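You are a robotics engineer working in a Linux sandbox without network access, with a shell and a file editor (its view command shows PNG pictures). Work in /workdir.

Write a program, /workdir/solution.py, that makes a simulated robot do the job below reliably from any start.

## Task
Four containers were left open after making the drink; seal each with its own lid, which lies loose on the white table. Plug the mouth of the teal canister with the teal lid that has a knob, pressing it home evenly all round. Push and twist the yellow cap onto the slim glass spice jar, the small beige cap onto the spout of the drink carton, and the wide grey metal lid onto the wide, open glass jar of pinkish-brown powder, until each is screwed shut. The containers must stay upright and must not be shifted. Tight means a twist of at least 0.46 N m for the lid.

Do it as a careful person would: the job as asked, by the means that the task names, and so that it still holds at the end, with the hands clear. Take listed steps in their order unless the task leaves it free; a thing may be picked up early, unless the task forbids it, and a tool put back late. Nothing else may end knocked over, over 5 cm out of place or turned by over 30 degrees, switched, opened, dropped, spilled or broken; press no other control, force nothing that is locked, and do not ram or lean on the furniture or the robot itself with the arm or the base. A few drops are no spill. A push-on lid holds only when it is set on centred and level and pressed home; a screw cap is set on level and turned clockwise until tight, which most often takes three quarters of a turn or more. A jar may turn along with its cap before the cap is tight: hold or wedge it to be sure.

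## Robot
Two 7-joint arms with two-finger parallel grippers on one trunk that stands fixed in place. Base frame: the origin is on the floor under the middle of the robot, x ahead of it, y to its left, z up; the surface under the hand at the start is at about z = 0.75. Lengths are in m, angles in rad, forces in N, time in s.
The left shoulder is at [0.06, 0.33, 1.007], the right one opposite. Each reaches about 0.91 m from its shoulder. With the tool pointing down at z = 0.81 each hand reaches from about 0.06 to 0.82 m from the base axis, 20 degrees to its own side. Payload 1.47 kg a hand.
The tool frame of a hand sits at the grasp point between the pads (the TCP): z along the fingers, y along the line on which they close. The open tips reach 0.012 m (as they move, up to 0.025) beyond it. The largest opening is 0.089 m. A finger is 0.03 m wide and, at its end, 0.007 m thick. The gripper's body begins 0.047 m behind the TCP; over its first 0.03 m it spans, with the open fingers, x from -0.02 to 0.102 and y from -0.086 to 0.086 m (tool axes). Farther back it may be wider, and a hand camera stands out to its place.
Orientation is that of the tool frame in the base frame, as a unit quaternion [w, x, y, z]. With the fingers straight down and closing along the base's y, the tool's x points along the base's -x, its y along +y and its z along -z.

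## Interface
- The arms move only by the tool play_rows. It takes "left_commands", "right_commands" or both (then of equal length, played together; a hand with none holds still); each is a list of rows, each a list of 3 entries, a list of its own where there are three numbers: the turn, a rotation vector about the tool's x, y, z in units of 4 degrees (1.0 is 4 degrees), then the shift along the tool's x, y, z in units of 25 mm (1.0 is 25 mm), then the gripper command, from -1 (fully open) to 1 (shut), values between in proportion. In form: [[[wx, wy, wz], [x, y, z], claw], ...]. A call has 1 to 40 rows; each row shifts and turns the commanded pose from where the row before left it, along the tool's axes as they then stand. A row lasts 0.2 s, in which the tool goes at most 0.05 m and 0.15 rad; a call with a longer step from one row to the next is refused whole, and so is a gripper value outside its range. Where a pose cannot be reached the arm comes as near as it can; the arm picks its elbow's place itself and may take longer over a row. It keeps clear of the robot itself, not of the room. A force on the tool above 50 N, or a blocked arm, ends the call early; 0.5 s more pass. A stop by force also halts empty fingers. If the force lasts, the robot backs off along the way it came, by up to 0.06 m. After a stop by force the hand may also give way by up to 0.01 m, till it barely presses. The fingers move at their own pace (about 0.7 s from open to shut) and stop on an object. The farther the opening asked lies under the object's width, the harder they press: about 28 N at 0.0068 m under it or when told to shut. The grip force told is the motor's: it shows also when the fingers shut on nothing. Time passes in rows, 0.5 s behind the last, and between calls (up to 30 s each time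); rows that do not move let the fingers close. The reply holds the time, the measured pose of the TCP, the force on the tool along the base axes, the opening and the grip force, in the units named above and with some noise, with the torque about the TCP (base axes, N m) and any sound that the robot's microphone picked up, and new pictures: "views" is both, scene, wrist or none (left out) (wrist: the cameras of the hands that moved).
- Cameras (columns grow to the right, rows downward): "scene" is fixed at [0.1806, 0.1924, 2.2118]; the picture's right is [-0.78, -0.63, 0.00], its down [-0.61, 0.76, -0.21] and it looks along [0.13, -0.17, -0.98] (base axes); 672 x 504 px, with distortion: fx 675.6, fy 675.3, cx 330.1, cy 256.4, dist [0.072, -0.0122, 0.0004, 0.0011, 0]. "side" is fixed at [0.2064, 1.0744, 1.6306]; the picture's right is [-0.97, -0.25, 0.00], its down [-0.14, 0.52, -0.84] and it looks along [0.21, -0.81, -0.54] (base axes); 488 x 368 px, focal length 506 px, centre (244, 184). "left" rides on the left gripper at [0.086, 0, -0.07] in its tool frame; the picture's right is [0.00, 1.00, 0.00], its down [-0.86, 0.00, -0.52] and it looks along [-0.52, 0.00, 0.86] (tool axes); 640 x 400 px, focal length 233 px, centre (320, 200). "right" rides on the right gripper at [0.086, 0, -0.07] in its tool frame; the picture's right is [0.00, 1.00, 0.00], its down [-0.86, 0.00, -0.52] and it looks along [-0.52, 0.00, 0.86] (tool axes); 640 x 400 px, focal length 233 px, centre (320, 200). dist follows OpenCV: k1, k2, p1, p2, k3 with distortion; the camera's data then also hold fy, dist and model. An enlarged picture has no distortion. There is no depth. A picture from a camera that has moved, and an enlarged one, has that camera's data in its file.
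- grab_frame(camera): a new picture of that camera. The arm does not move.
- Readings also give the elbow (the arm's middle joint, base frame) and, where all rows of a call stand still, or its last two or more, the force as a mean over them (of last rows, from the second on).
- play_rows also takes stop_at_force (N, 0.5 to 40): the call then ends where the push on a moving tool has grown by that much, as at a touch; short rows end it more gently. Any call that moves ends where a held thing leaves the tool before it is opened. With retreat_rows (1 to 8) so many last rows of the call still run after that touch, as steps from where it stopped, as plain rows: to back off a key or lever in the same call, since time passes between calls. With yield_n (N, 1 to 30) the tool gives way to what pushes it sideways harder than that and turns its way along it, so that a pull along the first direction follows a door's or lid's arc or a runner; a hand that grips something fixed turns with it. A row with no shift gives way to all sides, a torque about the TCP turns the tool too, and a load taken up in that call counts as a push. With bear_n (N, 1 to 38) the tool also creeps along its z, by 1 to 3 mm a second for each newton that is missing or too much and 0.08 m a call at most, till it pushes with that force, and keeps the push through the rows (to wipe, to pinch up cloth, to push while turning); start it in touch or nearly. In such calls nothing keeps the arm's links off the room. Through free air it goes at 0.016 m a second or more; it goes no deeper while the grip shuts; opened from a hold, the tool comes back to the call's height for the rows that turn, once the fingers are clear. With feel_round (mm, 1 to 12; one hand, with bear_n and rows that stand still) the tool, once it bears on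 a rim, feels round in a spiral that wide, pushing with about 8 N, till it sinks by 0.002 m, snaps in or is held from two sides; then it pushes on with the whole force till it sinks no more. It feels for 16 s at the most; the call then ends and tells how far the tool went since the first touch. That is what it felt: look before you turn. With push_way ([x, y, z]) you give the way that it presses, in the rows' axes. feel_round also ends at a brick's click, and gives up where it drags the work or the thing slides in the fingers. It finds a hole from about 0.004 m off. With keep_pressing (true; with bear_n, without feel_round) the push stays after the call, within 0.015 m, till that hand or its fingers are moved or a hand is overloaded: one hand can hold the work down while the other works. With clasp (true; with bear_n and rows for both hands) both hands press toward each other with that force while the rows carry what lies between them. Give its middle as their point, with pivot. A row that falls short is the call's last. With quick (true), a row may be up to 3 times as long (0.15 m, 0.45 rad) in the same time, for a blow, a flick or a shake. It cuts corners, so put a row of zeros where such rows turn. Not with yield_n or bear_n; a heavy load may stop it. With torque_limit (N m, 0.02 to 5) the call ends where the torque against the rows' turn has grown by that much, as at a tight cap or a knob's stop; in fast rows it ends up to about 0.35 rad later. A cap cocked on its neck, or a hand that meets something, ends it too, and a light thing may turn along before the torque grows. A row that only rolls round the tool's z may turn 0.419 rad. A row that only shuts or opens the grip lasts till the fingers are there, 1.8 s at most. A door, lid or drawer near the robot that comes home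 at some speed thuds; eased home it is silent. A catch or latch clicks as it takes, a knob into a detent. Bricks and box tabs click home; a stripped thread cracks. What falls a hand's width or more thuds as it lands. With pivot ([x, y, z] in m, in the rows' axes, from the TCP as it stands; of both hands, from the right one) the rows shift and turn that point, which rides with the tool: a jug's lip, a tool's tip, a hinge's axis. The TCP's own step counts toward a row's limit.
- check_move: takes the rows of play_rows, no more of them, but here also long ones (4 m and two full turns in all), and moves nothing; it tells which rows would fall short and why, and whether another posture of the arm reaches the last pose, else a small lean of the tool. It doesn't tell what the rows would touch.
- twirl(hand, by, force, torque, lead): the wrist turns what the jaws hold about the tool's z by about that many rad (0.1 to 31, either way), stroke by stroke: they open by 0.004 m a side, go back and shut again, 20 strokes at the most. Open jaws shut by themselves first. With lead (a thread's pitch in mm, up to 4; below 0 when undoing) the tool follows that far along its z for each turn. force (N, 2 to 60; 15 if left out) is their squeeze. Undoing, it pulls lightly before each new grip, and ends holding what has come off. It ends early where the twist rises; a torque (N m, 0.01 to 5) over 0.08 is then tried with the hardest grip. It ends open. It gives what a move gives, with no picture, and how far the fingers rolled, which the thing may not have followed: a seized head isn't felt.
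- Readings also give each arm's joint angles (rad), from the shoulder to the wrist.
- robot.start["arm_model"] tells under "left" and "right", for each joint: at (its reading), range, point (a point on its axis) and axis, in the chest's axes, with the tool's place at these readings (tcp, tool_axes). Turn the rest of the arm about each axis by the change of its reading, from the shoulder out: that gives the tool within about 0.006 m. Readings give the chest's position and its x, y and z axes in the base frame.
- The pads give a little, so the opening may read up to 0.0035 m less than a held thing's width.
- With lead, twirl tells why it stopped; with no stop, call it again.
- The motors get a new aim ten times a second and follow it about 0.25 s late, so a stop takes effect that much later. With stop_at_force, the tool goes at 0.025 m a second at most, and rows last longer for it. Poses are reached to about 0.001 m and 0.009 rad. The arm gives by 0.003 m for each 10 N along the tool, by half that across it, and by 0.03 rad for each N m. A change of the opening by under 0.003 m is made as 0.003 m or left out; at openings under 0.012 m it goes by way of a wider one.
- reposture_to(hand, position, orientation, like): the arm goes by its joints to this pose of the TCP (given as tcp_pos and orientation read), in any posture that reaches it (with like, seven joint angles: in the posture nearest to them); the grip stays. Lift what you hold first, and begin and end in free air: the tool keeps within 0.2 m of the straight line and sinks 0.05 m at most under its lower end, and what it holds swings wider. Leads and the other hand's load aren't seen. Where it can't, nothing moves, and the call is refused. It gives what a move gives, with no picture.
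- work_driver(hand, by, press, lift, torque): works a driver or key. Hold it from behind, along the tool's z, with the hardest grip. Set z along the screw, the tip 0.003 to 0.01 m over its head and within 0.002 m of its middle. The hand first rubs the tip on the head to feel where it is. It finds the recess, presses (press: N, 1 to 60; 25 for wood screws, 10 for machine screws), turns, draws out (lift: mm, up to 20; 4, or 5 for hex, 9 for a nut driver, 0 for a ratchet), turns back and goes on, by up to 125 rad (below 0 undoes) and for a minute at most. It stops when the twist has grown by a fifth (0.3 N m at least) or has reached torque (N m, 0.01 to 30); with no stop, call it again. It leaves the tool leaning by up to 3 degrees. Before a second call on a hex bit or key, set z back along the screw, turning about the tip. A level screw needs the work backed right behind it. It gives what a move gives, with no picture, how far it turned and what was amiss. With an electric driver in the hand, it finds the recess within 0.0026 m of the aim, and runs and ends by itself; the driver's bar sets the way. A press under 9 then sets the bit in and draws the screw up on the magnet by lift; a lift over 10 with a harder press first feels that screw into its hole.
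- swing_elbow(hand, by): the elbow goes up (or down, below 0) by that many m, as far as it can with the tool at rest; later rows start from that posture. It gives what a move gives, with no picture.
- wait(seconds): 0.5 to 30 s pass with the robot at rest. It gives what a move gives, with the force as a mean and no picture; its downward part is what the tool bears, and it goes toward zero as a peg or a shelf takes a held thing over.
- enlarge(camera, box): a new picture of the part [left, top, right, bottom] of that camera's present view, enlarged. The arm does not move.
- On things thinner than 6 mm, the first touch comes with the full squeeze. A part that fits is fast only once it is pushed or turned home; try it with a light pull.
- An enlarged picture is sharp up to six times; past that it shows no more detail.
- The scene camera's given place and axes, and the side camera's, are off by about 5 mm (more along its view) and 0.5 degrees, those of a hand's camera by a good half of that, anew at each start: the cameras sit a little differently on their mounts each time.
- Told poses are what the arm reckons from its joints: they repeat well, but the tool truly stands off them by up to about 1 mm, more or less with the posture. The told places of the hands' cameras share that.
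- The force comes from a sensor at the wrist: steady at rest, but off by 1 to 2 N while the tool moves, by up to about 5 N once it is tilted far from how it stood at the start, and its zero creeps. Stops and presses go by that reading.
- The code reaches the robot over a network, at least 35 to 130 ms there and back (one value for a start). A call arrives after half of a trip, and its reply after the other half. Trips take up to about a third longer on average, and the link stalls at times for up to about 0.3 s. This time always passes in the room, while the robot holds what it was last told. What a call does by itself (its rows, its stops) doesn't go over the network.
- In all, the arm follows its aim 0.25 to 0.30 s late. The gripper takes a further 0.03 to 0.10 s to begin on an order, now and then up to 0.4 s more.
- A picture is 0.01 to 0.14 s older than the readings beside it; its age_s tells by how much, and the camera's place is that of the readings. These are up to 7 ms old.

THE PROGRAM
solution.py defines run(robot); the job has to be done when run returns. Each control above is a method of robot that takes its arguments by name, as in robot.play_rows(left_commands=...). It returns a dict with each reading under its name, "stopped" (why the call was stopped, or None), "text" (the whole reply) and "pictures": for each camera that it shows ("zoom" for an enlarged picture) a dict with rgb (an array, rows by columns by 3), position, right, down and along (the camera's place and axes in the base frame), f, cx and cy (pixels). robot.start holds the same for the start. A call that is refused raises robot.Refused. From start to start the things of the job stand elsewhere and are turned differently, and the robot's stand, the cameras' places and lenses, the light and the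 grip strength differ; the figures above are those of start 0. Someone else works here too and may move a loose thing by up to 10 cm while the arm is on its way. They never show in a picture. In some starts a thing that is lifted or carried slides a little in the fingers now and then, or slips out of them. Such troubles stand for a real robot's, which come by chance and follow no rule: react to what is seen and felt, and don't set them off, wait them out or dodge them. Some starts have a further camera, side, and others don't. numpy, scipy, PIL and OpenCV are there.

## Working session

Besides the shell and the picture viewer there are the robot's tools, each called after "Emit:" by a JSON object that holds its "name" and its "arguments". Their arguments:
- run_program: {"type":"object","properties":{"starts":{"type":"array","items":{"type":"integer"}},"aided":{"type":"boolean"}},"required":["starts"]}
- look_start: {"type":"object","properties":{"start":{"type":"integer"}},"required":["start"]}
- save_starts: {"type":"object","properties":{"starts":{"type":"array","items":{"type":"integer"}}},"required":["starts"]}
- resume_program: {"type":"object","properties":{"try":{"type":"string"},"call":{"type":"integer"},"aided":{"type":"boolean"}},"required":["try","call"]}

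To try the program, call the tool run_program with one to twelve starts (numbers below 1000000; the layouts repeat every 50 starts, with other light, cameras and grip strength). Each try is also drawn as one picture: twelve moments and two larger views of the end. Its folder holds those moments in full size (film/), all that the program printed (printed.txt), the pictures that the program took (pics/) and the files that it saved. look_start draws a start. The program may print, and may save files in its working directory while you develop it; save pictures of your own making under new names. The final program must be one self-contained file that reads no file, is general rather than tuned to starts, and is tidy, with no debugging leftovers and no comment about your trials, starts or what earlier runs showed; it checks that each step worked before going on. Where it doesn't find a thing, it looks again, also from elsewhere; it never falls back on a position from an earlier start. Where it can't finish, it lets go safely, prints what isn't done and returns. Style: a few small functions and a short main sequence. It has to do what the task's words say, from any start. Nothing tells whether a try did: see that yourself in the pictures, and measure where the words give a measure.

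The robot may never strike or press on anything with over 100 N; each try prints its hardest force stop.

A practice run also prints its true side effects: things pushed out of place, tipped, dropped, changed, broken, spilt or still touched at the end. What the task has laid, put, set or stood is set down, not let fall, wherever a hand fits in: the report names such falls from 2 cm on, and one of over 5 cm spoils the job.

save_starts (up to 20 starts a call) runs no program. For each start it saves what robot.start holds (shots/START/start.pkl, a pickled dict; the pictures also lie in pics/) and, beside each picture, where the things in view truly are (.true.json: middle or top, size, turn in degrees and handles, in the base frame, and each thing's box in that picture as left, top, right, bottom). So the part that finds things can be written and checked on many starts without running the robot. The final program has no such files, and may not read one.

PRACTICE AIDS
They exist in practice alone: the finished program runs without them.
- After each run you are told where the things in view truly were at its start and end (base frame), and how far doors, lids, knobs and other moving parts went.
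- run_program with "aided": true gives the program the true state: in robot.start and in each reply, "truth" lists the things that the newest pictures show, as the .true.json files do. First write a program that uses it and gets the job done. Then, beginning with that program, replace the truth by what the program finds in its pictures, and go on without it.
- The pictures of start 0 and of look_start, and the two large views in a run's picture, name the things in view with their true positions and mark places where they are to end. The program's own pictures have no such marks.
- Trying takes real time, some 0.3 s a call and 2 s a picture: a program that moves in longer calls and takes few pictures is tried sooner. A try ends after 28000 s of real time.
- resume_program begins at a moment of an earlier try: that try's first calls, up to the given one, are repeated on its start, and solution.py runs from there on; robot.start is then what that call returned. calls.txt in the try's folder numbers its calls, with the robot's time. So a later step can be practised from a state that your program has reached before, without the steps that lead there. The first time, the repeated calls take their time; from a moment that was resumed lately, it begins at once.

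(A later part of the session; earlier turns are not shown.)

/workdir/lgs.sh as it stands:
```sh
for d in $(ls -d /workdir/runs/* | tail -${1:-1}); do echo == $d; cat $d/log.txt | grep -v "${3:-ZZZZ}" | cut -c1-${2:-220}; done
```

```bash
cd /workdir && sh lgs.sh
```

```text
== /workdir/runs/027_start32
[13 549s] push [10 24 24] extra [-4.7997  1.2004  2.5981 -0.0967  0.0044  0.    ] felt [ 1.1999 -0.2001 22.8006 -0.0107 -0.0321 -0.0005] w 0.0483
[14 549s] wide jar [0.786, 0.201, 0.801] y-117.0 t0 grey lid [0.786, 0.201, 0.849] y37.0 t0 rel 154.0
[15 551s] 0.049 0.35 0.04 turned 0.034 [ 1.4105 -0.6865 23.099 ] [-0.1363  0.0644  0.2365] 0.0483
[16 553s] 0.049 0.35 0.08 turned 0.077 [ 1.3244 -0.57   22.9972] [-0.1347 -0.0007  0.2375] 0.0483
[17 554s] 0.049 0.35 0.12 turned 0.110 [ 2.8355 -1.5578 23.0956] [-0.1293  0.0071  0.2242] 0.0483
[18 556s] 0.049 0.35 0.16 turned 0.153 [ 1.8504 -0.8426 23.4965] [-0.134   0.0854  0.2093] 0.0483
[19 558s] 0.049 0.35 0.24 turned 0.231 [ 2.0793 -1.1164 23.1959] [-0.2584  0.0376  0.1914] 0.0486
[20 560s] 0.049 0.35 0.32 turned 0.323 [ 0.3161 -2.1884 23.2992] [-0.1179  0.0208  0.0398] 0.0483
[21 560s] wide jar [0.784, 0.199, 0.802] y-126.0 t0 grey lid [0.784, 0.199, 0.849] y27.0 t0 rel 153.0
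[22 563s]    TEXT: play_rows ['stopped in row 6 (left hand): the held thing left the tool; the commanded pose is now the measured one']
[36 580s] push [10 24 24] extra [-2.3002 -0.7019  0.4022 -0.0418  0.0019  0.    ] felt [ 0.5999  0.3    23.9999 -0.0003  0.0593  0.0219] w 0.0525
[37 580s] wide jar [0.784, 0.199, 0.801] y-126.0 t0 grey lid [0.784, 0.199, 0.849] y27.0 t0 rel 153.0
[38 582s] 0.054 0.35 0.04 turned 0.031 [ 0.5158 -0.2859 23.8976] [0.0717 0.0329 0.2582] 0.0528
[39 584s] 0.054 0.35 0.08 turned 0.069 [ 0.5355  0.0274 24.0988] [-0.0991  0.0257  0.2603] 0.0525
[40 585s] 0.054 0.35 0.12 turned 0.111 [ 0.3566 -0.1568 24.2963] [-0.0697  0.046   0.269 ] 0.0525
[41 587s] 0.054 0.35 0.16 turned 0.151 [-0.8211  0.5543 24.3995] [-0.1158  0.0409  0.2523] 0.0525
[42 589s] 0.054 0.35 0.24 turned 0.229 [-1.077   0.5797 24.3965] [-0.0491  0.0513  0.2519] 0.0528
[43 591s] 0.054 0.35 0.32 turned 0.312 [ 0.071   0.6014 24.1948] [0.0541 0.0152 0.2933] 0.0525
[44 591s] wide jar [0.785, 0.198, 0.801] y-144.0 t0 grey lid [0.785, 0.198, 0.849] y9.0 t0 rel 153.0
[46 593s]    TEXT: play_rows ['stopped in row 1 (left hand): the held thing left the tool; the commanded pose is now the measured one']
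[57 609s] push [10 24 24] extra [-2.2     0.1019  1.8968 -0.0364  0.0019  0.    ] felt [ 0.6997 -0.2008 23.3007  0.0236  0.0285  0.0312] w 0.0518
[58 609s] wide jar [0.784, 0.199, 0.801] y-144.0 t0 grey lid [0.784, 0.199, 0.849] y10.0 t0 rel 154.0
[59 611s] 0.054 0.9 0.04 turned 0.029 [-0.085   0.5192 23.7972] [-0.2353  0.0231  0.2161] 0.0518
[60 613s] 0.054 0.9 0.08 turned 0.067 [ 0.7339  0.5407 23.4952] [-0.2858  0.0429  0.2243] 0.0518
[61 614s] 0.054 0.9 0.12 turned 0.111 [ 1.9564 -0.3338 23.8898] [-0.2317  0.0529  0.2275] 0.0518
[62 616s] 0.054 0.9 0.16 turned 0.153 [ 4.0823 -0.7117 22.5931] [-0.333   0.0675  0.1678] 0.0515
[63 618s] 0.054 0.9 0.24 turned 0.236 [ 4.4332 -1.171  24.0939] [-0.279   0.1201  0.0725] 0.0515
[64 619s] 0.054 0.9 0.32 turned 0.312 [ 3.3824 -2.2375 24.1944] [-0.3407  0.2079  0.1635] 0.0518
[65 619s] wide jar [0.784, 0.194, 0.801] y-160.0 t0 grey lid [0.784, 0.194, 0.849] y-6.0 t0 rel 154.0
[67 622s]    TEXT: play_rows ['stopped in row 3 (left hand): the held thing left the tool; the commanded pose is now the measured one']
```

```bash
cd /workdir && ls && wc -l src/*.py && cat src/a_base.py src/b_model.py src/c_things.py
```

```text
build_aided.sh
bx.sh
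dev_aided.py
dev_f6.py
dev_log.py
e1.py
e10.py
e11.py
e12.py
e13.py
e2.py
e3.py
e4.py
e5.py
e6.py
e7.py
e8.py
e9.py
f1.py
f2.py
f3.py
f4.py
f5.py
layouts.py
lg.sh
lgs.sh
log.txt
mont.py
p1.py
p2.py
pics
runs
shots
solution.py
src
start0
t1.py
t2.py
t3.py
tab.py
tab2.py
v
x0.py
x1.py
   62 src/a_base.py
   67 src/b_model.py
   42 src/c_things.py
  135 src/d_plan.py
  111 src/e_arm.py
  184 src/g_steps.py
  601 total
"""Seals the canister, the spice jar, the carton and the wide jar, each with its own lid."""
from dataclasses import dataclass
from itertools import product

import cv2
import numpy as np
from scipy.optimize import least_squares
from scipy.spatial.transform import Rotation

TABLE = 0.75
UP = np.array([0.0, 0.0, 1.0])
OPEN = 0.089        # widest opening of the jaws
TRAVEL = 1.11       # height of the TCP on the way between places
TIGHT = 0.46        # twist that a screwed lid needs, N m


class Trouble(Exception):
    """A step did not work out; the hands are free to try it again."""


def rot(vector):
    return Rotation.from_rotvec(vector).as_matrix()


def rotvec(matrix):
    return Rotation.from_matrix(matrix).as_rotvec()


def tool(yaw, lean):
    """Tool axes: fingers down, then leaning toward the heading yaw, camera on top."""
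    return rot(UP * yaw) @ rot([0, -lean, 0]) @ np.diag([1.0, -1.0, -1.0])


def reach(width):
    """How far the finger tips stand beyond the TCP at an opening."""
    return np.interp(width, [0, .015, .027, .045, .061, .075, OPEN], [.0242, .0253, .025, .0235, .021, .017, .012])


def tips_at(point, yaw, lean, width, centred=True):
    """The pose with the lowest edge of the finger tips at a point; centred, the pads' middle is brought nearer it."""
    axes = tool(yaw, lean)
    short = centred * .015 * max(0, 1 - lean / .7) * np.array([np.cos(yaw), np.sin(yaw), 0])
    return point - short + axes @ [.015, 0, -reach(width)], axes


def turned(pose, centre, angle):
    """A pose turned clockwise about the upright line through centre."""
    turn = rot(-UP * angle)
    return centre + turn @ (pose[0] - centre), turn @ pose[1]


def shifted(pose, by):
    return pose[0] + by, pose[1]


def between(start, end, step=.04, turn=.14):
    """Poses along the straight way from start (left out) to end."""
    shift, swing = end[0] - start[0], rotvec(end[1] @ start[1].T)
    count = int(max(np.linalg.norm(shift) / step, np.linalg.norm(swing) / turn)) + 1
    return [(start[0] + shift * i / count, rot(swing * i / count) @ start[1]) for i in range(1, count + 1)]


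class Model:
    """Kinematics, give and bulk of one arm; works on many postures at once."""
    STIFFNESS = np.array([1255, 1255, 700, 700, 700, 940, 940.0])
    # Balls that fill the hand (x, y, z, radius in tool axes) and how far each moves out with the opening.
    HAND = np.array([[0, .012, -.012, .014, .5], [0, .018, -.035, .016, .5], [0, .028, -.06, .024, .38],
                     [0, .03, -.085, .028, 0], [0, .025, -.115, .036, 0], [.082, 0, -.066, .027, 0],
                     [.055, 0, -.115, .022, 0], [0, 0, -.155, .044, 0], [0, 0, -.2, .046, 0], [0, 0, -.247, .05, 0]])
    HAND = np.vstack([HAND[:5] * [1, -1, 1, 1, -1], HAND])

    def __init__(self, start, name):
        model = start["arm_model"][name]
        chest, axes = np.array(start["chest position"]), np.array(start["chest axes"])
        self.at, (self.low, self.high) = np.array(model["at"]), np.array(model["range"]).T
        self.points, self.axes = np.array(model["point"]) @ axes + chest, np.array(model["axis"]) @ axes
        self.axes /= np.linalg.norm(self.axes, axis=1, keepdims=True)
        self.tcp, self.tool = model["tcp"] @ axes + chest, rot(rotvec((model["tool_axes"] @ axes).T))
        self.shoulder, self.side = self.points[0], np.sign(self.points[0, 1])

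    def chain(self, joints):
        """TCP, tool axes, Jacobian, joint places and joint axes for rows of joint angles."""
        turn, shift = np.tile(np.eye(3), (len(joints), 1, 1)), np.zeros((len(joints), 3))
        points, axes = [], []
        for point, axis, angle in zip(self.points, self.axes, (joints - self.at).T):
            points.append(turn @ point + shift)
            axes.append(turn @ axis)
            turn = turn @ rot(angle[:, None] * axis)
            shift = points[-1] - turn @ point
        tcp, points, axes = turn @ self.tcp + shift, np.stack(points, 1), np.stack(axes, 1)
        jacobian = np.concatenate([np.cross(axes, tcp[:, None] - points), axes], 2).transpose(0, 2, 1)
        return tcp, turn @ self.tool, jacobian, points, axes

    def solve(self, places, turns, joints, rounds):
        """Joint angles near the given ones that reach the poses, and which of them do."""
        weight = np.array([1, 1, 1, .3, .3, .3])
        for _ in range(rounds):
            tcp, axes, jacobian = self.chain(joints)[:3]
            miss = weight * np.hstack([places - tcp, rotvec(turns @ axes.transpose(0, 2, 1))])
            jacobian = weight[:, None] * jacobian
            back = jacobian.transpose(0, 2, 1)
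            step = (back @ np.linalg.solve(jacobian @ back + 1e-4 * np.eye(6), miss[..., None]))[..., 0]
            joints = np.clip(joints + step / np.maximum(1, np.abs(step).max(1, keepdims=True) / .5), self.low, self.high)
        return joints, np.linalg.norm(miss, axis=1) < 5e-4

    def seeds(self, place):
        """Postures to start the search from: elbow up, the wrist rolled five ways."""
        heading = -self.side * np.arctan2(*(place - self.shoulder)[1::-1])
        return np.array([[heading, .3, 0, 1.6, roll, 1, spin] for roll, spin in
                         ((0, 0), (1.5, 1.5), (-1.5, -1.5), (2.6, 2.6), (-2.6, -2.6))])

    def give(self, joints):
        """How far the tool yields to a force and a torque, as a 6 x 6 matrix."""
        _, (axes,), (jacobian,) = self.chain(joints[None])[:3]
        give = jacobian / self.STIFFNESS @ jacobian.T
        give[:3, :3] += axes @ np.diag([.00015, .00015, .0003]) @ axes.T
        give[3:, 3:] += .025 * np.eye(3)
        return give

    def bulk(self, joints, width):
        """Centres and radii of balls that fill the hand and the forearm."""
        tcp, axes, _, points, joint_axes = self.chain(joints)
        hand = tcp[:, None] + (self.HAND[:, :3] + np.outer(self.HAND[:, 4], [0, width, 0])) @ axes.transpose(0, 2, 1)
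        elbow, wrist, across = points[:, 3], points[:, 4], .045 * joint_axes[:, 5]
        forearm = [elbow + (wrist - elbow) * part for part in (0, .25, .5)]
        forearm += [elbow + (wrist - elbow) * part + side * across for part in (.78, 1) for side in (-1, 1)]
        return np.concatenate([hand, np.stack(forearm, 1)], 1), np.r_[self.HAND[:, 3], .08, .075, .06, [.048] * 4]


@dataclass(eq=False)
class Thing:
    """A lid or a container: an upright body of known size, at the place where it was last seen."""
    name: str
    radius: float
    height: float
    grip: float             # width between the pads when it is held
    grip_height: float      # height over its foot of the finger tips (lids) or the TCP (containers)
    length: float = 0       # of a box, half its long side; radius is then half its short one
    place: np.ndarray = None
    yaw: float = 0

    def at(self, height):
        return self.place + UP * height

    def distance(self, points):
        """From points to the thing's outside."""
        x, y, z = np.moveaxis((points - self.place) @ rot(UP * self.yaw), -1, 0)
        if self.length:
            beside = np.hypot(np.maximum(np.abs(x) - self.length, 0), np.maximum(np.abs(y) - self.radius, 0))
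        else:
            beside = np.maximum(np.hypot(x, y) - self.radius, 0)
        return np.hypot(beside, np.maximum(z - self.height, 0))


@dataclass
class Job:
    lid: Thing
    container: Thing
    seat: float             # height of the lid's foot over the table when it is home
    screwed: bool = True


def make_jobs():
    return [
        Job(Thing("teal lid", .056, .044, .021, .029), Thing("canister", .053, .135, 0, 0), .121, False),
        Job(Thing("yellow cap", .0195, .018, .039, .002), Thing("spice jar", .0215, .1, .043, .045), .086),
        Job(Thing("beige cap", .0135, .011, .027, .002), Thing("carton", .0305, .203, .061, .12, .045), .1955),
        Job(Thing("grey lid", .0305, .015, .061, .002), Thing("wide jar", .036, .103, .072, .045), .0915),
    ]
```

```bash
cd /workdir && cat src/d_plan.py src/e_arm.py
```

```text
@dataclass
class Route:
    """A way out from a working pose to travel height; the hand goes in along it backward."""
    arm: object
    yaw: float
    lean: float
    poses: list
    joints: np.ndarray = None
    score: float = 0
    stroke: float = 0


def way_out(arm, pose, rise, upright=None):
    """Working pose, the pose over it, the pose that looks at it, and the entry at travel height."""
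    over = shifted(pose, UP * rise)
    look = shifted(pose, (pose[1] if upright is None else upright) @ [-.03, 0, -.14])
    look[0][2] = max(look[0][2], over[0][2])
    inward = (arm.model.shoulder - look[0]) * [1, 1, 0]
    inward *= .6 * max(0, 1 - .42 / np.linalg.norm(inward))
    return [pose, over, look, shifted(look, inward + UP * max(0, TRAVEL - look[0][2]))]


def clearance(centres, radii, things, target=None):
    """The least room round each set of balls; the fingers may touch the table and the target."""
    body = np.ones(len(radii), bool)
    body[[0, 1, 5, 6]] = False
    room = (centres[..., 2] - radii - TABLE)[:, body].min(1)
    for thing in things:
        gap = thing.distance(centres) - radii
        room = np.minimum(room, gap[:, body].min(1) + .01 if thing in target else gap.min(1))
    return room


def rate(model, joints, width, things, target):
    """How comfortable postures are: room to all things, and to joint limits and a stretched elbow; below 0 is unfit."""
    limits = np.minimum(joints - model.low, model.high - joints).min(1)
    return np.min([(clearance(*model.bulk(joints, width), things, target) - .008) / .025,
                   (limits - .05) / .25, (joints[:, 3] - .55) / .45, np.ones(len(joints))], 0)


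def feasible(routes, width, things, target, strokes=()):
    """Those of one arm's routes that it can follow, each in its best posture and with its longest stroke, best first."""
    model = routes[0].arm.model
    joints = np.vstack([model.seeds(route.poses[0][0]) for route in routes])
    index = np.arange(len(joints)) * len(routes) // len(joints)
    places, turns = (np.array([[pose[i] for pose in route.poses] for route in routes]) for i in (0, 1))
    joints, reached = model.solve(places[index, 0], turns[index, 0], joints, 30)
    score = np.where(reached, rate(model, joints, width, things, target), -1)
    index, joints, score = index[score > 0], joints[score > 0], score[score > 0]
    if not len(index):
        return []
    way = [joints]
    for leg in range(1, places.shape[1]):
        for part in (.25, .5, .75, 1):
            goal = places[index, leg - 1] * (1 - part) + places[index, leg] * part
            joints, reached = model.solve(goal, turns[index, 0], joints, 6)
            score = np.minimum(score, np.where(reached, rate(model, joints, width, things, target), -1))
            way.append(joints)
    stroke, joints, worst = np.zeros(len(index)), way[0], score
    for angle in strokes:
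        turn, centre = rot(-UP * angle), target[0].place
        joints, reached = model.solve(centre + (places[index, 0] - centre) @ turn.T, turn @ turns[index, 0], joints, 6)
        worst = np.minimum(worst, np.where(reached, rate(model, joints, width, things, target), -1))
        longer = worst > (0 if angle == strokes[0] else .7 * np.maximum(score, 0))
        score = worst if angle == strokes[0] else score
        stroke[longer] = angle
        way.insert(0, np.where(longer[:, None], joints, way[0]))
    way = np.stack(way, 1)
    found = [Route(routes[i].arm, routes[i].yaw, routes[i].lean, routes[i].poses, way[n],
                   score[n] + .4 * stroke[n] - .3 * routes[i].lean - .06 * abs(way[n, -1, 4]), stroke[n])
             for n, i in enumerate(index) if score[n] > 0]
    return sorted(found, key=lambda route: -route.score)


HEADINGS = np.radians(np.arange(0, 360, 10))
LEANS = (0, .35, .6, .8, .95)
STROKES = np.arange(.4, 1.45, .2)


def lid_routes(arm, lid, foot, leans, things, target, strokes=()):
    """Ways to a lid whose foot is at the given point, with the fingers beside it."""
    grip = foot + UP * lid.grip_height
    routes = [Route(arm, yaw, lean, way_out(arm, tips_at(grip, yaw, lean, lid.grip), .05))
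              for lean in leans for yaw in HEADINGS]
    return feasible(routes, lid.grip + .018, things, target, strokes)


def plan_carry(arms, job, things):
    """Routes to the lid and to its container for one arm at one lean, so that the lid stays level."""
    pairs = []
    for arm in arms:
        picks = lid_routes(arm, job.lid, job.lid.place, LEANS, things, [job.lid])
        puts = lid_routes(arm, job.lid, job.container.at(job.seat), LEANS, things, [job.container, job.lid],
                          STROKES if job.screwed else ())
        pairs += [(pick, put) for pick in picks[::-1] for put in puts if pick.lean == put.lean]
    if not pairs:
        raise Trouble(f"no arm has room to carry the {job.lid.name} to the {job.container.name}")
    return max(pairs, key=lambda pair: pair[0].score + pair[1].score)


def hold_routes(arm, container, things):
    """Ways for a hand that lies nearly level to take a container by its sides; a box is taken by its near end."""
    if container.length:
        options = product(container.yaw + np.array([0, np.pi]), (.9, 1.1, 1.3, 1.5), (0, np.pi), (0, .04))
    else:
        options = product(HEADINGS, (1.25, 1.4), (0,), (0,))
    routes = []
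    for yaw, lean, spin, higher in options:
        axes = tool(yaw, lean) @ rot(UP * spin)
        place = container.at(container.grip_height + higher) - max(.009, container.length - .012) * axes[:, 2] * [1, 1, 0]
        routes.append(Route(arm, yaw, lean, way_out(arm, (place, axes), .03, tool(yaw, lean))))
    return feasible(routes, min(OPEN, container.grip + .025), things, [container])


def plan_teamwork(arms, job, things):
    """Routes for one hand to hold the container and for the other to twist its lid, or None."""
    best, best_score = None, -np.inf
    for holder, twister in (arms, arms[::-1]):
        holds = hold_routes(holder, job.container, things)
        twists = holds and lid_routes(twister, job.lid, job.lid.place, LEANS, things, [job.container, job.lid], STROKES[:2])
        if not twists:
            continue
        ways = np.array([twist.joints[[0, 1, 2, 6, 10, -1]] for twist in twists])
        centres, radii = twister.model.bulk(ways.reshape(-1, 7), job.lid.grip + .018)
        for hold in holds[:60]:
            (held,), sizes = holder.model.bulk(hold.joints[:1], job.container.grip)
            gaps = np.linalg.norm(centres[:, :, None] - held, axis=3) - radii[:, None] - sizes
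            room = gaps.reshape(len(twists), -1).min(1)
            scores = hold.score + np.array([twist.score for twist in twists]) + np.minimum(room / .02, 1)
            scores[room < .006] = -np.inf
            if scores.max() > best_score:
                best, best_score = (hold, twists[scores.argmax()]), scores.max()
    return best


class Arm:
    """One arm: its latest readings, the pose it is told to hold, and its basic moves."""

    def __init__(self, robot, name):
        self.robot, self.name, self.model = robot, name, Model(robot.start, name)
        self.read(robot.start)
        self.aim, self.claw, self.route = self.pose, -1.0, None

    def read(self, reply):
        w, x, y, z = reply[self.name + "_orientation"]
        self.pose = np.array(reply[self.name + "_tcp_pos"]), Rotation.from_quat([x, y, z, w]).as_matrix()
        self.joints = np.array(reply[self.name + "_joint angles"])
        self.width = reply[self.name + "_gripper_width"]
        self.load = np.array([reply[self.name + "_wrist_force"], reply[self.name + "_ft_torque"]])
        self.stopped = reply.get("stopped")

    def follow(self, poses, **options):
        """Plays the poses, one to a row; tells whether the call ran to its end."""
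        for first in range(0, len(poses), 40):
            rows, (place, axes) = [], self.aim
            for pose in poses[first:first + 40]:
                turn, shift = rotvec(axes.T @ pose[1]) / np.radians(4), (pose[0] - place) @ axes / .025
                rows.append([turn.tolist(), shift.tolist(), self.claw])
                place, axes = pose
            self.read(self.robot.play_rows(**{self.name + "_commands": rows}, **options))
            self.aim = self.pose if self.stopped else (place, axes)
            if self.stopped:
                return False
        return True

    def move(self, *poses, step=.04):
        """Through free air, by straight lines."""
        way = [pose for start, end in zip((self.aim,) + poses, poses) for pose in between(start, end, step)]
        if not self.follow(way) or np.linalg.norm(self.pose[0] - poses[-1][0]) > .012:
            self.aim = self.pose
            raise Trouble(f"the {self.name} hand did not get where it was sent ({self.stopped})")

    def settle(self, pose):
        """Moves, and makes good what the arm falls short by."""
        self.move(pose)
        for _ in range(2):
            if np.linalg.norm(self.pose[0] - pose[0]) > .0006 or np.linalg.norm(self.pose[1] - pose[1]) > .008:
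                self.aim = self.pose
                self.move(pose)

    def feel(self, pose, force=3.0, step=.004):
        """Moves until something is touched; tells how far the hand is then from the pose."""
        self.follow(between(self.aim, pose, step), stop_at_force=force)
        return np.linalg.norm(self.pose[0] - pose[0])

    def jaws(self, width):
        self.claw = float(np.clip(1 - 2 * width / OPEN, -1, 1))
        self.follow([self.aim])

    def tare(self):
        """Takes the present load, at rest, as zero."""
        self.follow([self.aim] * 3)
        self.zero = self.load @ self.pose[1]

    def felt(self, point):
        """Force on the hand and torque about a point, since the last tare."""
        force, torque = self.load - self.zero @ self.pose[1].T
        return force, torque + np.cross(self.pose[0] - point, force)

    def strained(self, pose, point, force, torque=(0, 0, 0)):
        """What the yielding arm must be told so that it stays at the pose under this load at the point."""
        (joints,), _ = self.model.solve(pose[0], pose[1][None], self.joints[None], 6)
        give = self.model.give(joints) @ np.r_[force, torque + np.cross(point - pose[0], force)]
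        return pose[0] - give[:3], rot(-give[3:]) @ pose[1]

    def relax(self):
        """Stops pushing and stays where the hand is."""
        self.follow(between(self.aim, self.pose, .005))

    def travel(self, pose, joints):
        """By the joints from one pose at travel height to another."""
        x, y, z, w = Rotation.from_matrix(pose[1]).as_quat()
        try:
            self.read(self.robot.reposture_to(hand=self.name, position=pose[0].tolist(),
                                              orientation=[w, x, y, z], like=joints.tolist()))
        except self.robot.Refused as refusal:
            raise Trouble(f"the {self.name} arm finds no way ({refusal})")
        self.aim = self.pose
        if self.stopped:
            raise Trouble(f"the {self.name} arm was stopped on its way ({self.stopped})")

    def visit(self, place, yaw, lean):
        """Goes to a pose at travel height in the plain posture."""
        self.leave()
        pose = np.array(place), tool(yaw, lean)
        self.travel(pose, self.model.solve(pose[0], pose[1][None], self.model.seeds(pose[0])[:1], 30)[0][0])

    def park(self):
        self.visit([.3, self.model.side * .47, 1.17], self.model.side * .4, 0)

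    def enter(self, route):
        """Goes in along a route as far as the pose that looks at the work."""
        self.leave()
        self.travel(route.poses[-1], route.joints[-1])
        self.route = route
        self.move(route.poses[-2])

    def leave(self):
        """Straight up, and back out along the route by which it came."""
        if self.route:
            _, over, look, entry = self.route.poses
            lifted = shifted(self.pose, UP * max(0, over[0][2] - self.pose[0][2]))
            self.route, self.aim = None, self.pose
            self.move(lifted, look, entry)
```

```bash
cd /workdir && cat src/g_steps.py dev_log.py dev_aided.py build_aided.sh bx.sh lgs.sh dev_f6.py
```

```text
def grip_pose(route, lid, foot):
    return tips_at(foot + UP * lid.grip_height, route.yaw, route.lean, lid.grip)


def grasp(arm, thing):
    arm.jaws(0)
    if abs(arm.width + .001 - thing.grip) > .004:
        arm.jaws(min(OPEN, thing.grip + .018))
        raise Trouble(f"the fingers did not close on the {thing.name}")


def pick_up(route, lid, eyes):
    """Looks at the lid from just above it, and takes it."""
    arm, planned = route.arm, lid.place
    arm.enter(route)
    arm.jaws(lid.grip + .018)
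    eyes.locate(arm, lid, planned)
    arm.settle(shifted(grip_pose(route, lid, lid.place), UP * .05))
    eyes.locate(arm, lid, planned)
    pose = grip_pose(route, lid, lid.place)
    arm.settle(shifted(pose, UP * .025))
    if arm.feel(pose) > .003:
        raise Trouble(f"the hand met something on its way down to the {lid.name}")
    grasp(arm, lid)
    return (lid.place - arm.pose[0]) @ arm.pose[1]


def set_on(route, job, foot, eyes):
    """Lowers the held lid, whose foot is at the given place in the hand, level and centred onto its container."""
    arm, lid, container, planned = route.arm, job.lid, job.container, job.container.place
    arm.enter(route)
    for _ in range(3):
        eyes.locate(arm, container, planned)
        foot, axes = eyes.in_hand(arm, lid, foot, route.poses[0][1])
        home = container.at(job.seat) - axes @ foot, axes
        clear = shifted(home, UP * (container.height - job.seat + .004))
        arm.move(shifted(clear, UP * .03))
        arm.settle(clear)
        if arm.feel(shifted(home, UP * -.003), 4.0, .002) < .0075 + (not job.screwed) * .005:
            lid.place = container.at(job.seat)
            return
        arm.move(shifted(clear, UP * .03), route.poses[2])
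    raise Trouble(f"the {lid.name} does not go onto the {container.name}")


def push(arm, point, forces):
    """Pushes straight down at a point with rising force, without pushing sideways or tilting; gives the correction."""
    pose, extra = arm.pose, np.zeros((2, 3))
    for force in forces:
        aim = arm.strained(pose, point, UP * force + extra[0], extra[1])
        if not arm.follow(between(arm.aim, aim, .005) + [aim] * 3):
            raise Trouble(f"the push was stopped ({arm.stopped})")
        felt, torque = arm.felt(point)
        heading = np.cross(pose[1][:, 1], UP)
        extra += [UP * force - felt, -(torque @ heading) * heading]
    return extra


def twist(route, job, force, goal, most, least=0.0):
    """Turns the gripped lid stroke by stroke, pushing with a force, until the twist is at the goal; gives the twist."""
    arm, lid, done, torque = route.arm, job.lid, 0.0, 0.0
    while True:
        arm.tare()
        start, angle, centre = arm.pose, 0.0, lid.at(lid.height)
        if force:
            arm.follow(between(arm.aim, arm.strained(start, centre, UP * force), .005))
        while angle < route.stroke - .05 and done < most and (torque < goal or done < least):
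            step = min(np.clip((goal + .05 - torque) / 1.8, .06, .27) if done >= least else .5, route.stroke - angle)
            way = [arm.strained(turned(start, centre, a), centre, UP * force)
                   for a in np.linspace(angle, angle + step, int(step / .08) + 2)[1:]]
            if not arm.follow(way + way[-1:] * 3):
                break
            angle, done, torque = angle + step, done + step, arm.felt(centre)[1][2]
        arm.relax()
        arm.jaws(lid.grip + .012)
        if done >= most or (torque >= goal and done >= least):
            return torque
        done += .1 * (angle == 0)
        pose = grip_pose(route, lid, lid.at(.001))
        arm.move(*[turned(pose, centre, a) for a in np.linspace(angle, 0, int(angle / .14) + 2)], step=.05)
        arm.settle(pose)
        grasp(arm, lid)


def tighten_held(hold, turn, job, eyes):
    """One hand holds the container while the other twists the lid tight."""
    lid, container, holder, arm = job.lid, job.container, hold.arm, turn.arm
    arm.park()
    holder.enter(hold)
    holder.jaws(container.grip + .025)
    holder.settle(hold.poses[1])
    if holder.feel(hold.poses[0]) > .003:
        raise Trouble(f"the hand met something beside the {container.name}")
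    grasp(holder, container)
    arm.enter(turn)
    arm.jaws(lid.grip + .018)
    arm.settle(turn.poses[1])
    eyes.locate(arm, lid, lid.place)
    pose = grip_pose(turn, lid, lid.at(.001))
    arm.settle(shifted(pose, UP * .025))
    if arm.feel(pose) > .003:
        raise Trouble(f"the hand met something on its way down to the {lid.name}")
    grasp(arm, lid)
    torque = twist(turn, job, 0, TIGHT + .08, 6.5)
    arm.park()
    holder.jaws(container.grip + .025)
    holder.park()
    return torque


def touch_top(route, lid, width, eyes):
    """Sets the finger tips, so far apart, on top of a lid that is on its container; gives the point touched."""
    arm = route.arm
    arm.move(shifted(tips_at(lid.at(lid.height), route.yaw, route.lean, width, 0), UP * .04))
    arm.jaws(lid.grip + .015)
    eyes.locate(arm, lid, lid.place)
    arm.jaws(width)
    pose = tips_at(lid.at(lid.height), route.yaw, route.lean, width, 0)
    arm.settle(shifted(pose, UP * .008))
    arm.tare()
    if arm.feel(shifted(pose, UP * -.006), step=.002) < .002:
        raise Trouble(f"the {lid.name} is not felt where it is seen")
    return lid.at(lid.height + arm.pose[0][2] - pose[0][2])


def press_and_twist(route, job, eyes):
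    """Twists a lid with the finger tips while pressing so hard that the table holds the container; gives the twist."""
    arm, lid, peak = route.arm, job.lid, 46.0
    width = lid.grip - .012
    top = touch_top(route, lid, width, eyes)
    arm.jaws(width + .002)
    pose, steady = arm.pose, min(.028 / np.linalg.norm(arm.model.give(arm.joints)[:3, 2]), 32)
    extra = push(arm, top, (10, steady, steady))
    forces = np.r_[np.linspace(steady, peak, 7)[1:], [peak] * 16, np.linspace(peak, steady, 7)[1:], [steady] * 4]
    angles = np.r_[[0] * 7, np.linspace(0, .34, 13)[1:], [.34] * 3, np.linspace(.34, .37, 7)[1:], [.37] * 4]
    grip = .3 * job.container.radius
    finished = arm.follow([arm.strained(turned(pose, top, angle), top, UP * force + rot(-UP * angle) @ extra[0],
                                        rot(-UP * angle) @ extra[1] + UP * grip * force * min(1, angle / .2))
                           for force, angle in zip(forces, angles)])
    force, torque = arm.felt(top)
    arm.relax()
    arm.follow(between(arm.aim, shifted(arm.pose, UP * .01), .005))
    return torque[2] / force[2] * peak if finished else 0.0


def press_home(route, job, eyes):
    """Presses on the knob of a push-on lid; tells whether the lid is then right down."""
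    arm, lid = route.arm, job.lid
    arm.relax()
    arm.jaws(lid.grip + .018)
    arm.move(shifted(arm.pose, UP * .04))
    top = touch_top(route, lid, 0, eyes)
    before = arm.pose[0][2]
    push(arm, top, (10, 20, 28))
    arm.relax()
    return top[2] + arm.pose[0][2] - before < lid.at(lid.height)[2] + .002


def seal(arms, job, things, eyes):
    pick, put = plan_carry(arms, job, things)
    arm, lid = pick.arm, job.lid
    set_on(put, job, pick_up(pick, lid, eyes), eyes)
    if not job.screwed:
        done = press_home(put, job, eyes)
        arm.park()
        return done
    team = plan_teamwork(arms, job, things)
    if team and not (PRESS_ONLY and lid.name == "grey lid"):
        twist(put, job, 8, np.inf, 2.2, 2.2)
        arm.move(shifted(arm.pose, UP * .05), put.poses[1])
        eyes.locate(arm, lid, lid.place)
        job.container.place = lid.at(-job.seat)
        eyes.locate(arm, job.container, job.container.place)
        arm.park()
        team = plan_teamwork(arms, job, things)
        return tighten_held(*team, job, eyes) >= TIGHT
    twist(put, job, 15, 3.3 * job.container.radius, 8, 3)
    route = lid_routes(arm, lid, lid.at(lid.height), LEANS[1:], things, [job.container, lid], STROKES[:1])[0]
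    arm.enter(route)
    done = any(press_and_twist(route, job, eyes) >= TIGHT + .02 for _ in range(3))
    arm.park()
    return done


import json,pickle,traceback
np.set_printoptions(precision=4,suppress=True,linewidth=200)
_L=open('log.txt','w'); SEEN=set(); TRUTH={}; CLOCK=[0,0]
def log(*a):
    _L.write(f'[{CLOCK[1]} {CLOCK[0]:.0f}s] '+' '.join(str(x) for x in a)+'\n'); _L.flush()
def note(o):
    for t in o.get('truth',[]) or []:
        if 'size' not in t: continue
        n=t['name']
        if n=='lid':
            n={27:'beige cap',39:'yellow cap',61:'grey lid',112:'teal lid'}.get(int(round(t['size'][0]*1000)),'lid?')
            if n=='grey lid' and t['centre'][2]==.859 and t['yaw']==-82: continue
        TRUTH[{'almond drink carton':'carton','carob jar':'wide jar'}.get(n,n)]=t
class Spy:
    def __init__(s,r): s._r=r; s.start=r.start; s.Refused=r.Refused; note(r.start)
    def __getattr__(s,n):
        f=getattr(s._r,n)
        def g(**k):
            CLOCK[1]+=1
            try: o=f(**k)
            except s.Refused as e: log('REFUSED',n,str(e)[:200]); raise
            note(o); CLOCK[0]=o.get('time_s',CLOCK[0])
            x=[l for l in o.get('text','').split('\n') if n not in('enlarge','grab_frame') and not l.startswith(('left_','right_','chest','time_s','head pan','left joints','right joints','truth')) and len(l)<400 and l.strip() and l not in SEEN and 'as much as was asked' not in l]
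            SEEN.update(l for l in x if 'so far' in l)
            if x: log('   TEXT:',n,[l[:150] for l in x])
            return o
        return g
def traced(name,show=lambda *a:''):
    f=globals()[name]
    def g(*a,**k):
        r=f(*a,**k); log(name,show(r,*a)); return r
    globals()[name]=g
def rname(r): return f'{r.arm.name} yaw {np.degrees(r.yaw):.0f} lean {r.lean} stroke {r.stroke:.1f} score {r.score:.2f} q {np.round(r.joints[0],2)}'
def tstate(*names): return ' '.join(f"{n} {TRUTH[n]['centre']} y{TRUTH[n]['yaw']} t{TRUTH[n]['tilt']}" for n in names if n in TRUTH)+(f" rel {(TRUTH[names[1]]['yaw']-TRUTH[names[0]]['yaw'])%360}" if len(names)==2 and all(n in TRUTH for n in names) else '')
PRESS_ONLY=True
class Eyes:
    def __init__(s,robot): s.robot=robot; s.n=0
    def shoot(s,arm,thing,what):
        o=s.robot.grab_frame(camera=arm.name); pic=o['pictures'][arm.name]
        c=thing.at(thing.height) if what=='loc' else arm.pose[0]+arm.pose[1][:,2]*.02
        d=c-pic['position']; z=d@pic['along']; u=pic['cx']+pic['f']*(d@pic['right'])/z; v=pic['cy']+pic['f']*(d@pic['down'])/z; r=pic['f']*(max(thing.radius,thing.length*1.2)+.025)/z
        zo=s.robot.enlarge(camera=arm.name,box=[int(max(0,u-r)),int(max(0,v-r)),int(min(640,u+r)),int(min(400,v+r))])
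        keep=lambda p:{k:(cv2.imencode('.png',v)[1] if k=='rgb' else v) for k,v in p.items()}
        s.n+=1; pickle.dump(dict(what=what,name=thing.name,arm=arm.name,pose=arm.pose,width=arm.width,pic=keep(pic),zoom=keep(zo['pictures']['zoom']),truth=dict(TRUTH),guess=thing.place),open(f'look_{s.n:02d}.pkl','wb'))
    def put(s,thing):
        t=TRUTH[thing.name]; thing.place=np.r_[t['centre'][:2],thing.place[2] if thing.place is not None else TABLE]; thing.yaw=np.radians(t['yaw'])
    def locate(s,arm,thing,planned):
        s.shoot(arm,thing,'loc'); s.put(thing)
        if np.linalg.norm(thing.place-planned)>.015: raise Trouble(f'{thing.name} moved {thing.place-planned}')
    def in_hand(s,arm,lid,foot,axes):
        s.shoot(arm,lid,'held'); t=TRUTH[lid.name]; f=(np.array(t['centre'])-UP*lid.height/2-arm.pose[0])@arm.pose[1]
        log('   in hand',(f-foot)*1000,'tilt',t['tilt']); return f,axes
traced('plan_carry',lambda r,*a:'\n      '+rname(r[0])+'\n      '+rname(r[1]))
traced('plan_teamwork',lambda r,*a:r and '\n      '+rname(r[0])+'\n      '+rname(r[1]))
traced('pick_up',lambda r,rt,*a:(r,rt.arm.width))
traced('set_on',lambda r,rt,j,*a:tstate(j.container.name))
def _tw(r,rt,j,*a):
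    rt.arm.robot.grab_frame(camera='scene'); rt.arm.robot.grab_frame(camera=rt.arm.name); return f'{r:.3f} '+tstate(j.container.name,j.lid.name)
traced('twist',_tw); traced('press_and_twist',_tw); traced('press_home',_tw)
traced('touch_top',lambda r,rt,l,*a:f'top off {(r[2]-l.at(l.height)[2])*1000:.1f} w {rt.arm.width}')
traced('push',lambda r,a,p,f:f'{np.round(f,1)} extra {r.ravel()} felt {np.ravel(a.felt(p))} w {a.width}')
_felt=Arm.felt; TQ=[]
def run(robot):
    robot=Spy(robot); arms=[Arm(robot,'left'),Arm(robot,'right')]; eyes=Eyes(robot)
    jobs=make_jobs(); things=[t for j in jobs for t in (j.lid,j.container)]
    for a in arms:
        a.visit([.5,.2*a.model.side,1.22],-.25*a.model.side,.45); o=robot.grab_frame(camera=a.name)
        for box in ([150,0,330,230],[330,0,510,230],[0,0,200,250],[440,0,640,250]):
            if not all(t.name in TRUTH for t in things): robot.enlarge(camera=a.name,box=box)
        a.park()
    offs={'yellow cap':(0,0),'beige cap':(-.07,-.5),'grey lid':(.08,.09),'teal lid':(.15,-.18)}
    log('known',list(TRUTH)); o=[np.array(TRUTH[n]['centre'][:2])-b for n,b in offs.items() if n in TRUTH][0]
    for n,b in offs.items(): TRUTH.setdefault(n,dict(centre=list(o+b)+[0],yaw=0,tilt=0))
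    for t in things: eyes.put(t)
    for j in jobs:
        if ONLY and j.lid.name not in ONLY: continue
        for attempt in range(2):
            try: log('JOB',j.lid.name,seal(arms,j,things,eyes)); break
            except Trouble as e:
                log('TROUBLE',e)
                if 'moved' not in str(e): return
                for a in arms: a.park()
            except Exception: log(traceback.format_exc()); return
cd /workdir; cat src/a_base.py src/b_model.py src/c_things.py src/d_plan.py src/e_arm.py src/g_steps.py dev_log.py dev_aided.py > solution.py; echo "ONLY=${1:-[]}" >> solution.py
cd /workdir; cat src/a_base.py src/b_model.py src/c_things.py src/d_plan.py src/e_arm.py src/g_steps.py dev_log.py dev_aided.py $1 > solution.py
for d in $(ls -d /workdir/runs/* | tail -${1:-1}); do echo == $d; cat $d/log.txt | grep -v "${3:-ZZZZ}" | cut -c1-${2:-220}; done
def setup(robot):
    global arms,eyes,jobs,things
    robot=Spy(robot); arms=[Arm(robot,'left'),Arm(robot,'right')]; eyes=Eyes(robot)
    for a in arms: a.claw=1-2*min(OPEN,a.width)/OPEN
    jobs=make_jobs(); things=[t for j in jobs for t in (j.lid,j.container)]
    return robot
def run(robot):
    robot=setup(robot); arm=arms[0]; job=jobs[3]; lid=job.lid
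    lid.place=np.array([.786,.201,TABLE+job.seat]); job.container.place=np.array([.786,.201,TABLE])
    def st(): robot.grab_frame(camera='left'); return tstate('wide jar','grey lid')
    for width,lean in ((.049,.35),(.054,.35),(.054,.9)):
        route=Route(arm,-.05,lean,[])
        arm.move(shifted(arm.pose,UP*.03)); st(); eyes.put(lid)
        pose=tips_at(lid.at(lid.height),route.yaw,lean,width,0); arm.move(shifted(pose,UP*.03)); arm.jaws(.07); arm.jaws(width); arm.settle(shifted(pose,UP*.008)); arm.tare(); arm.feel(shifted(pose,UP*-.006),step=.002)
        top=lid.at(lid.height); pose=arm.pose; N=24
        extra=push(arm,top,(10,N,N)); log(st())
        for a in (.04,.08,.12,.16,.24,.32):
            P=arm.strained(turned(pose,top,a),top,UP*N+rot(-UP*a)@extra[0],rot(-UP*a)@extra[1])
            arm.follow(between(arm.aim,P,.005,.03)+[P]*3); f,t=arm.felt(top)
            log(width,lean,a,'turned %.3f'%-rotvec(arm.pose[1]@pose[1].T)[2],f,t,arm.width)
        log(st()); arm.relax(); arm.follow(between(arm.aim,shifted(arm.pose,UP*.01),.005))
```

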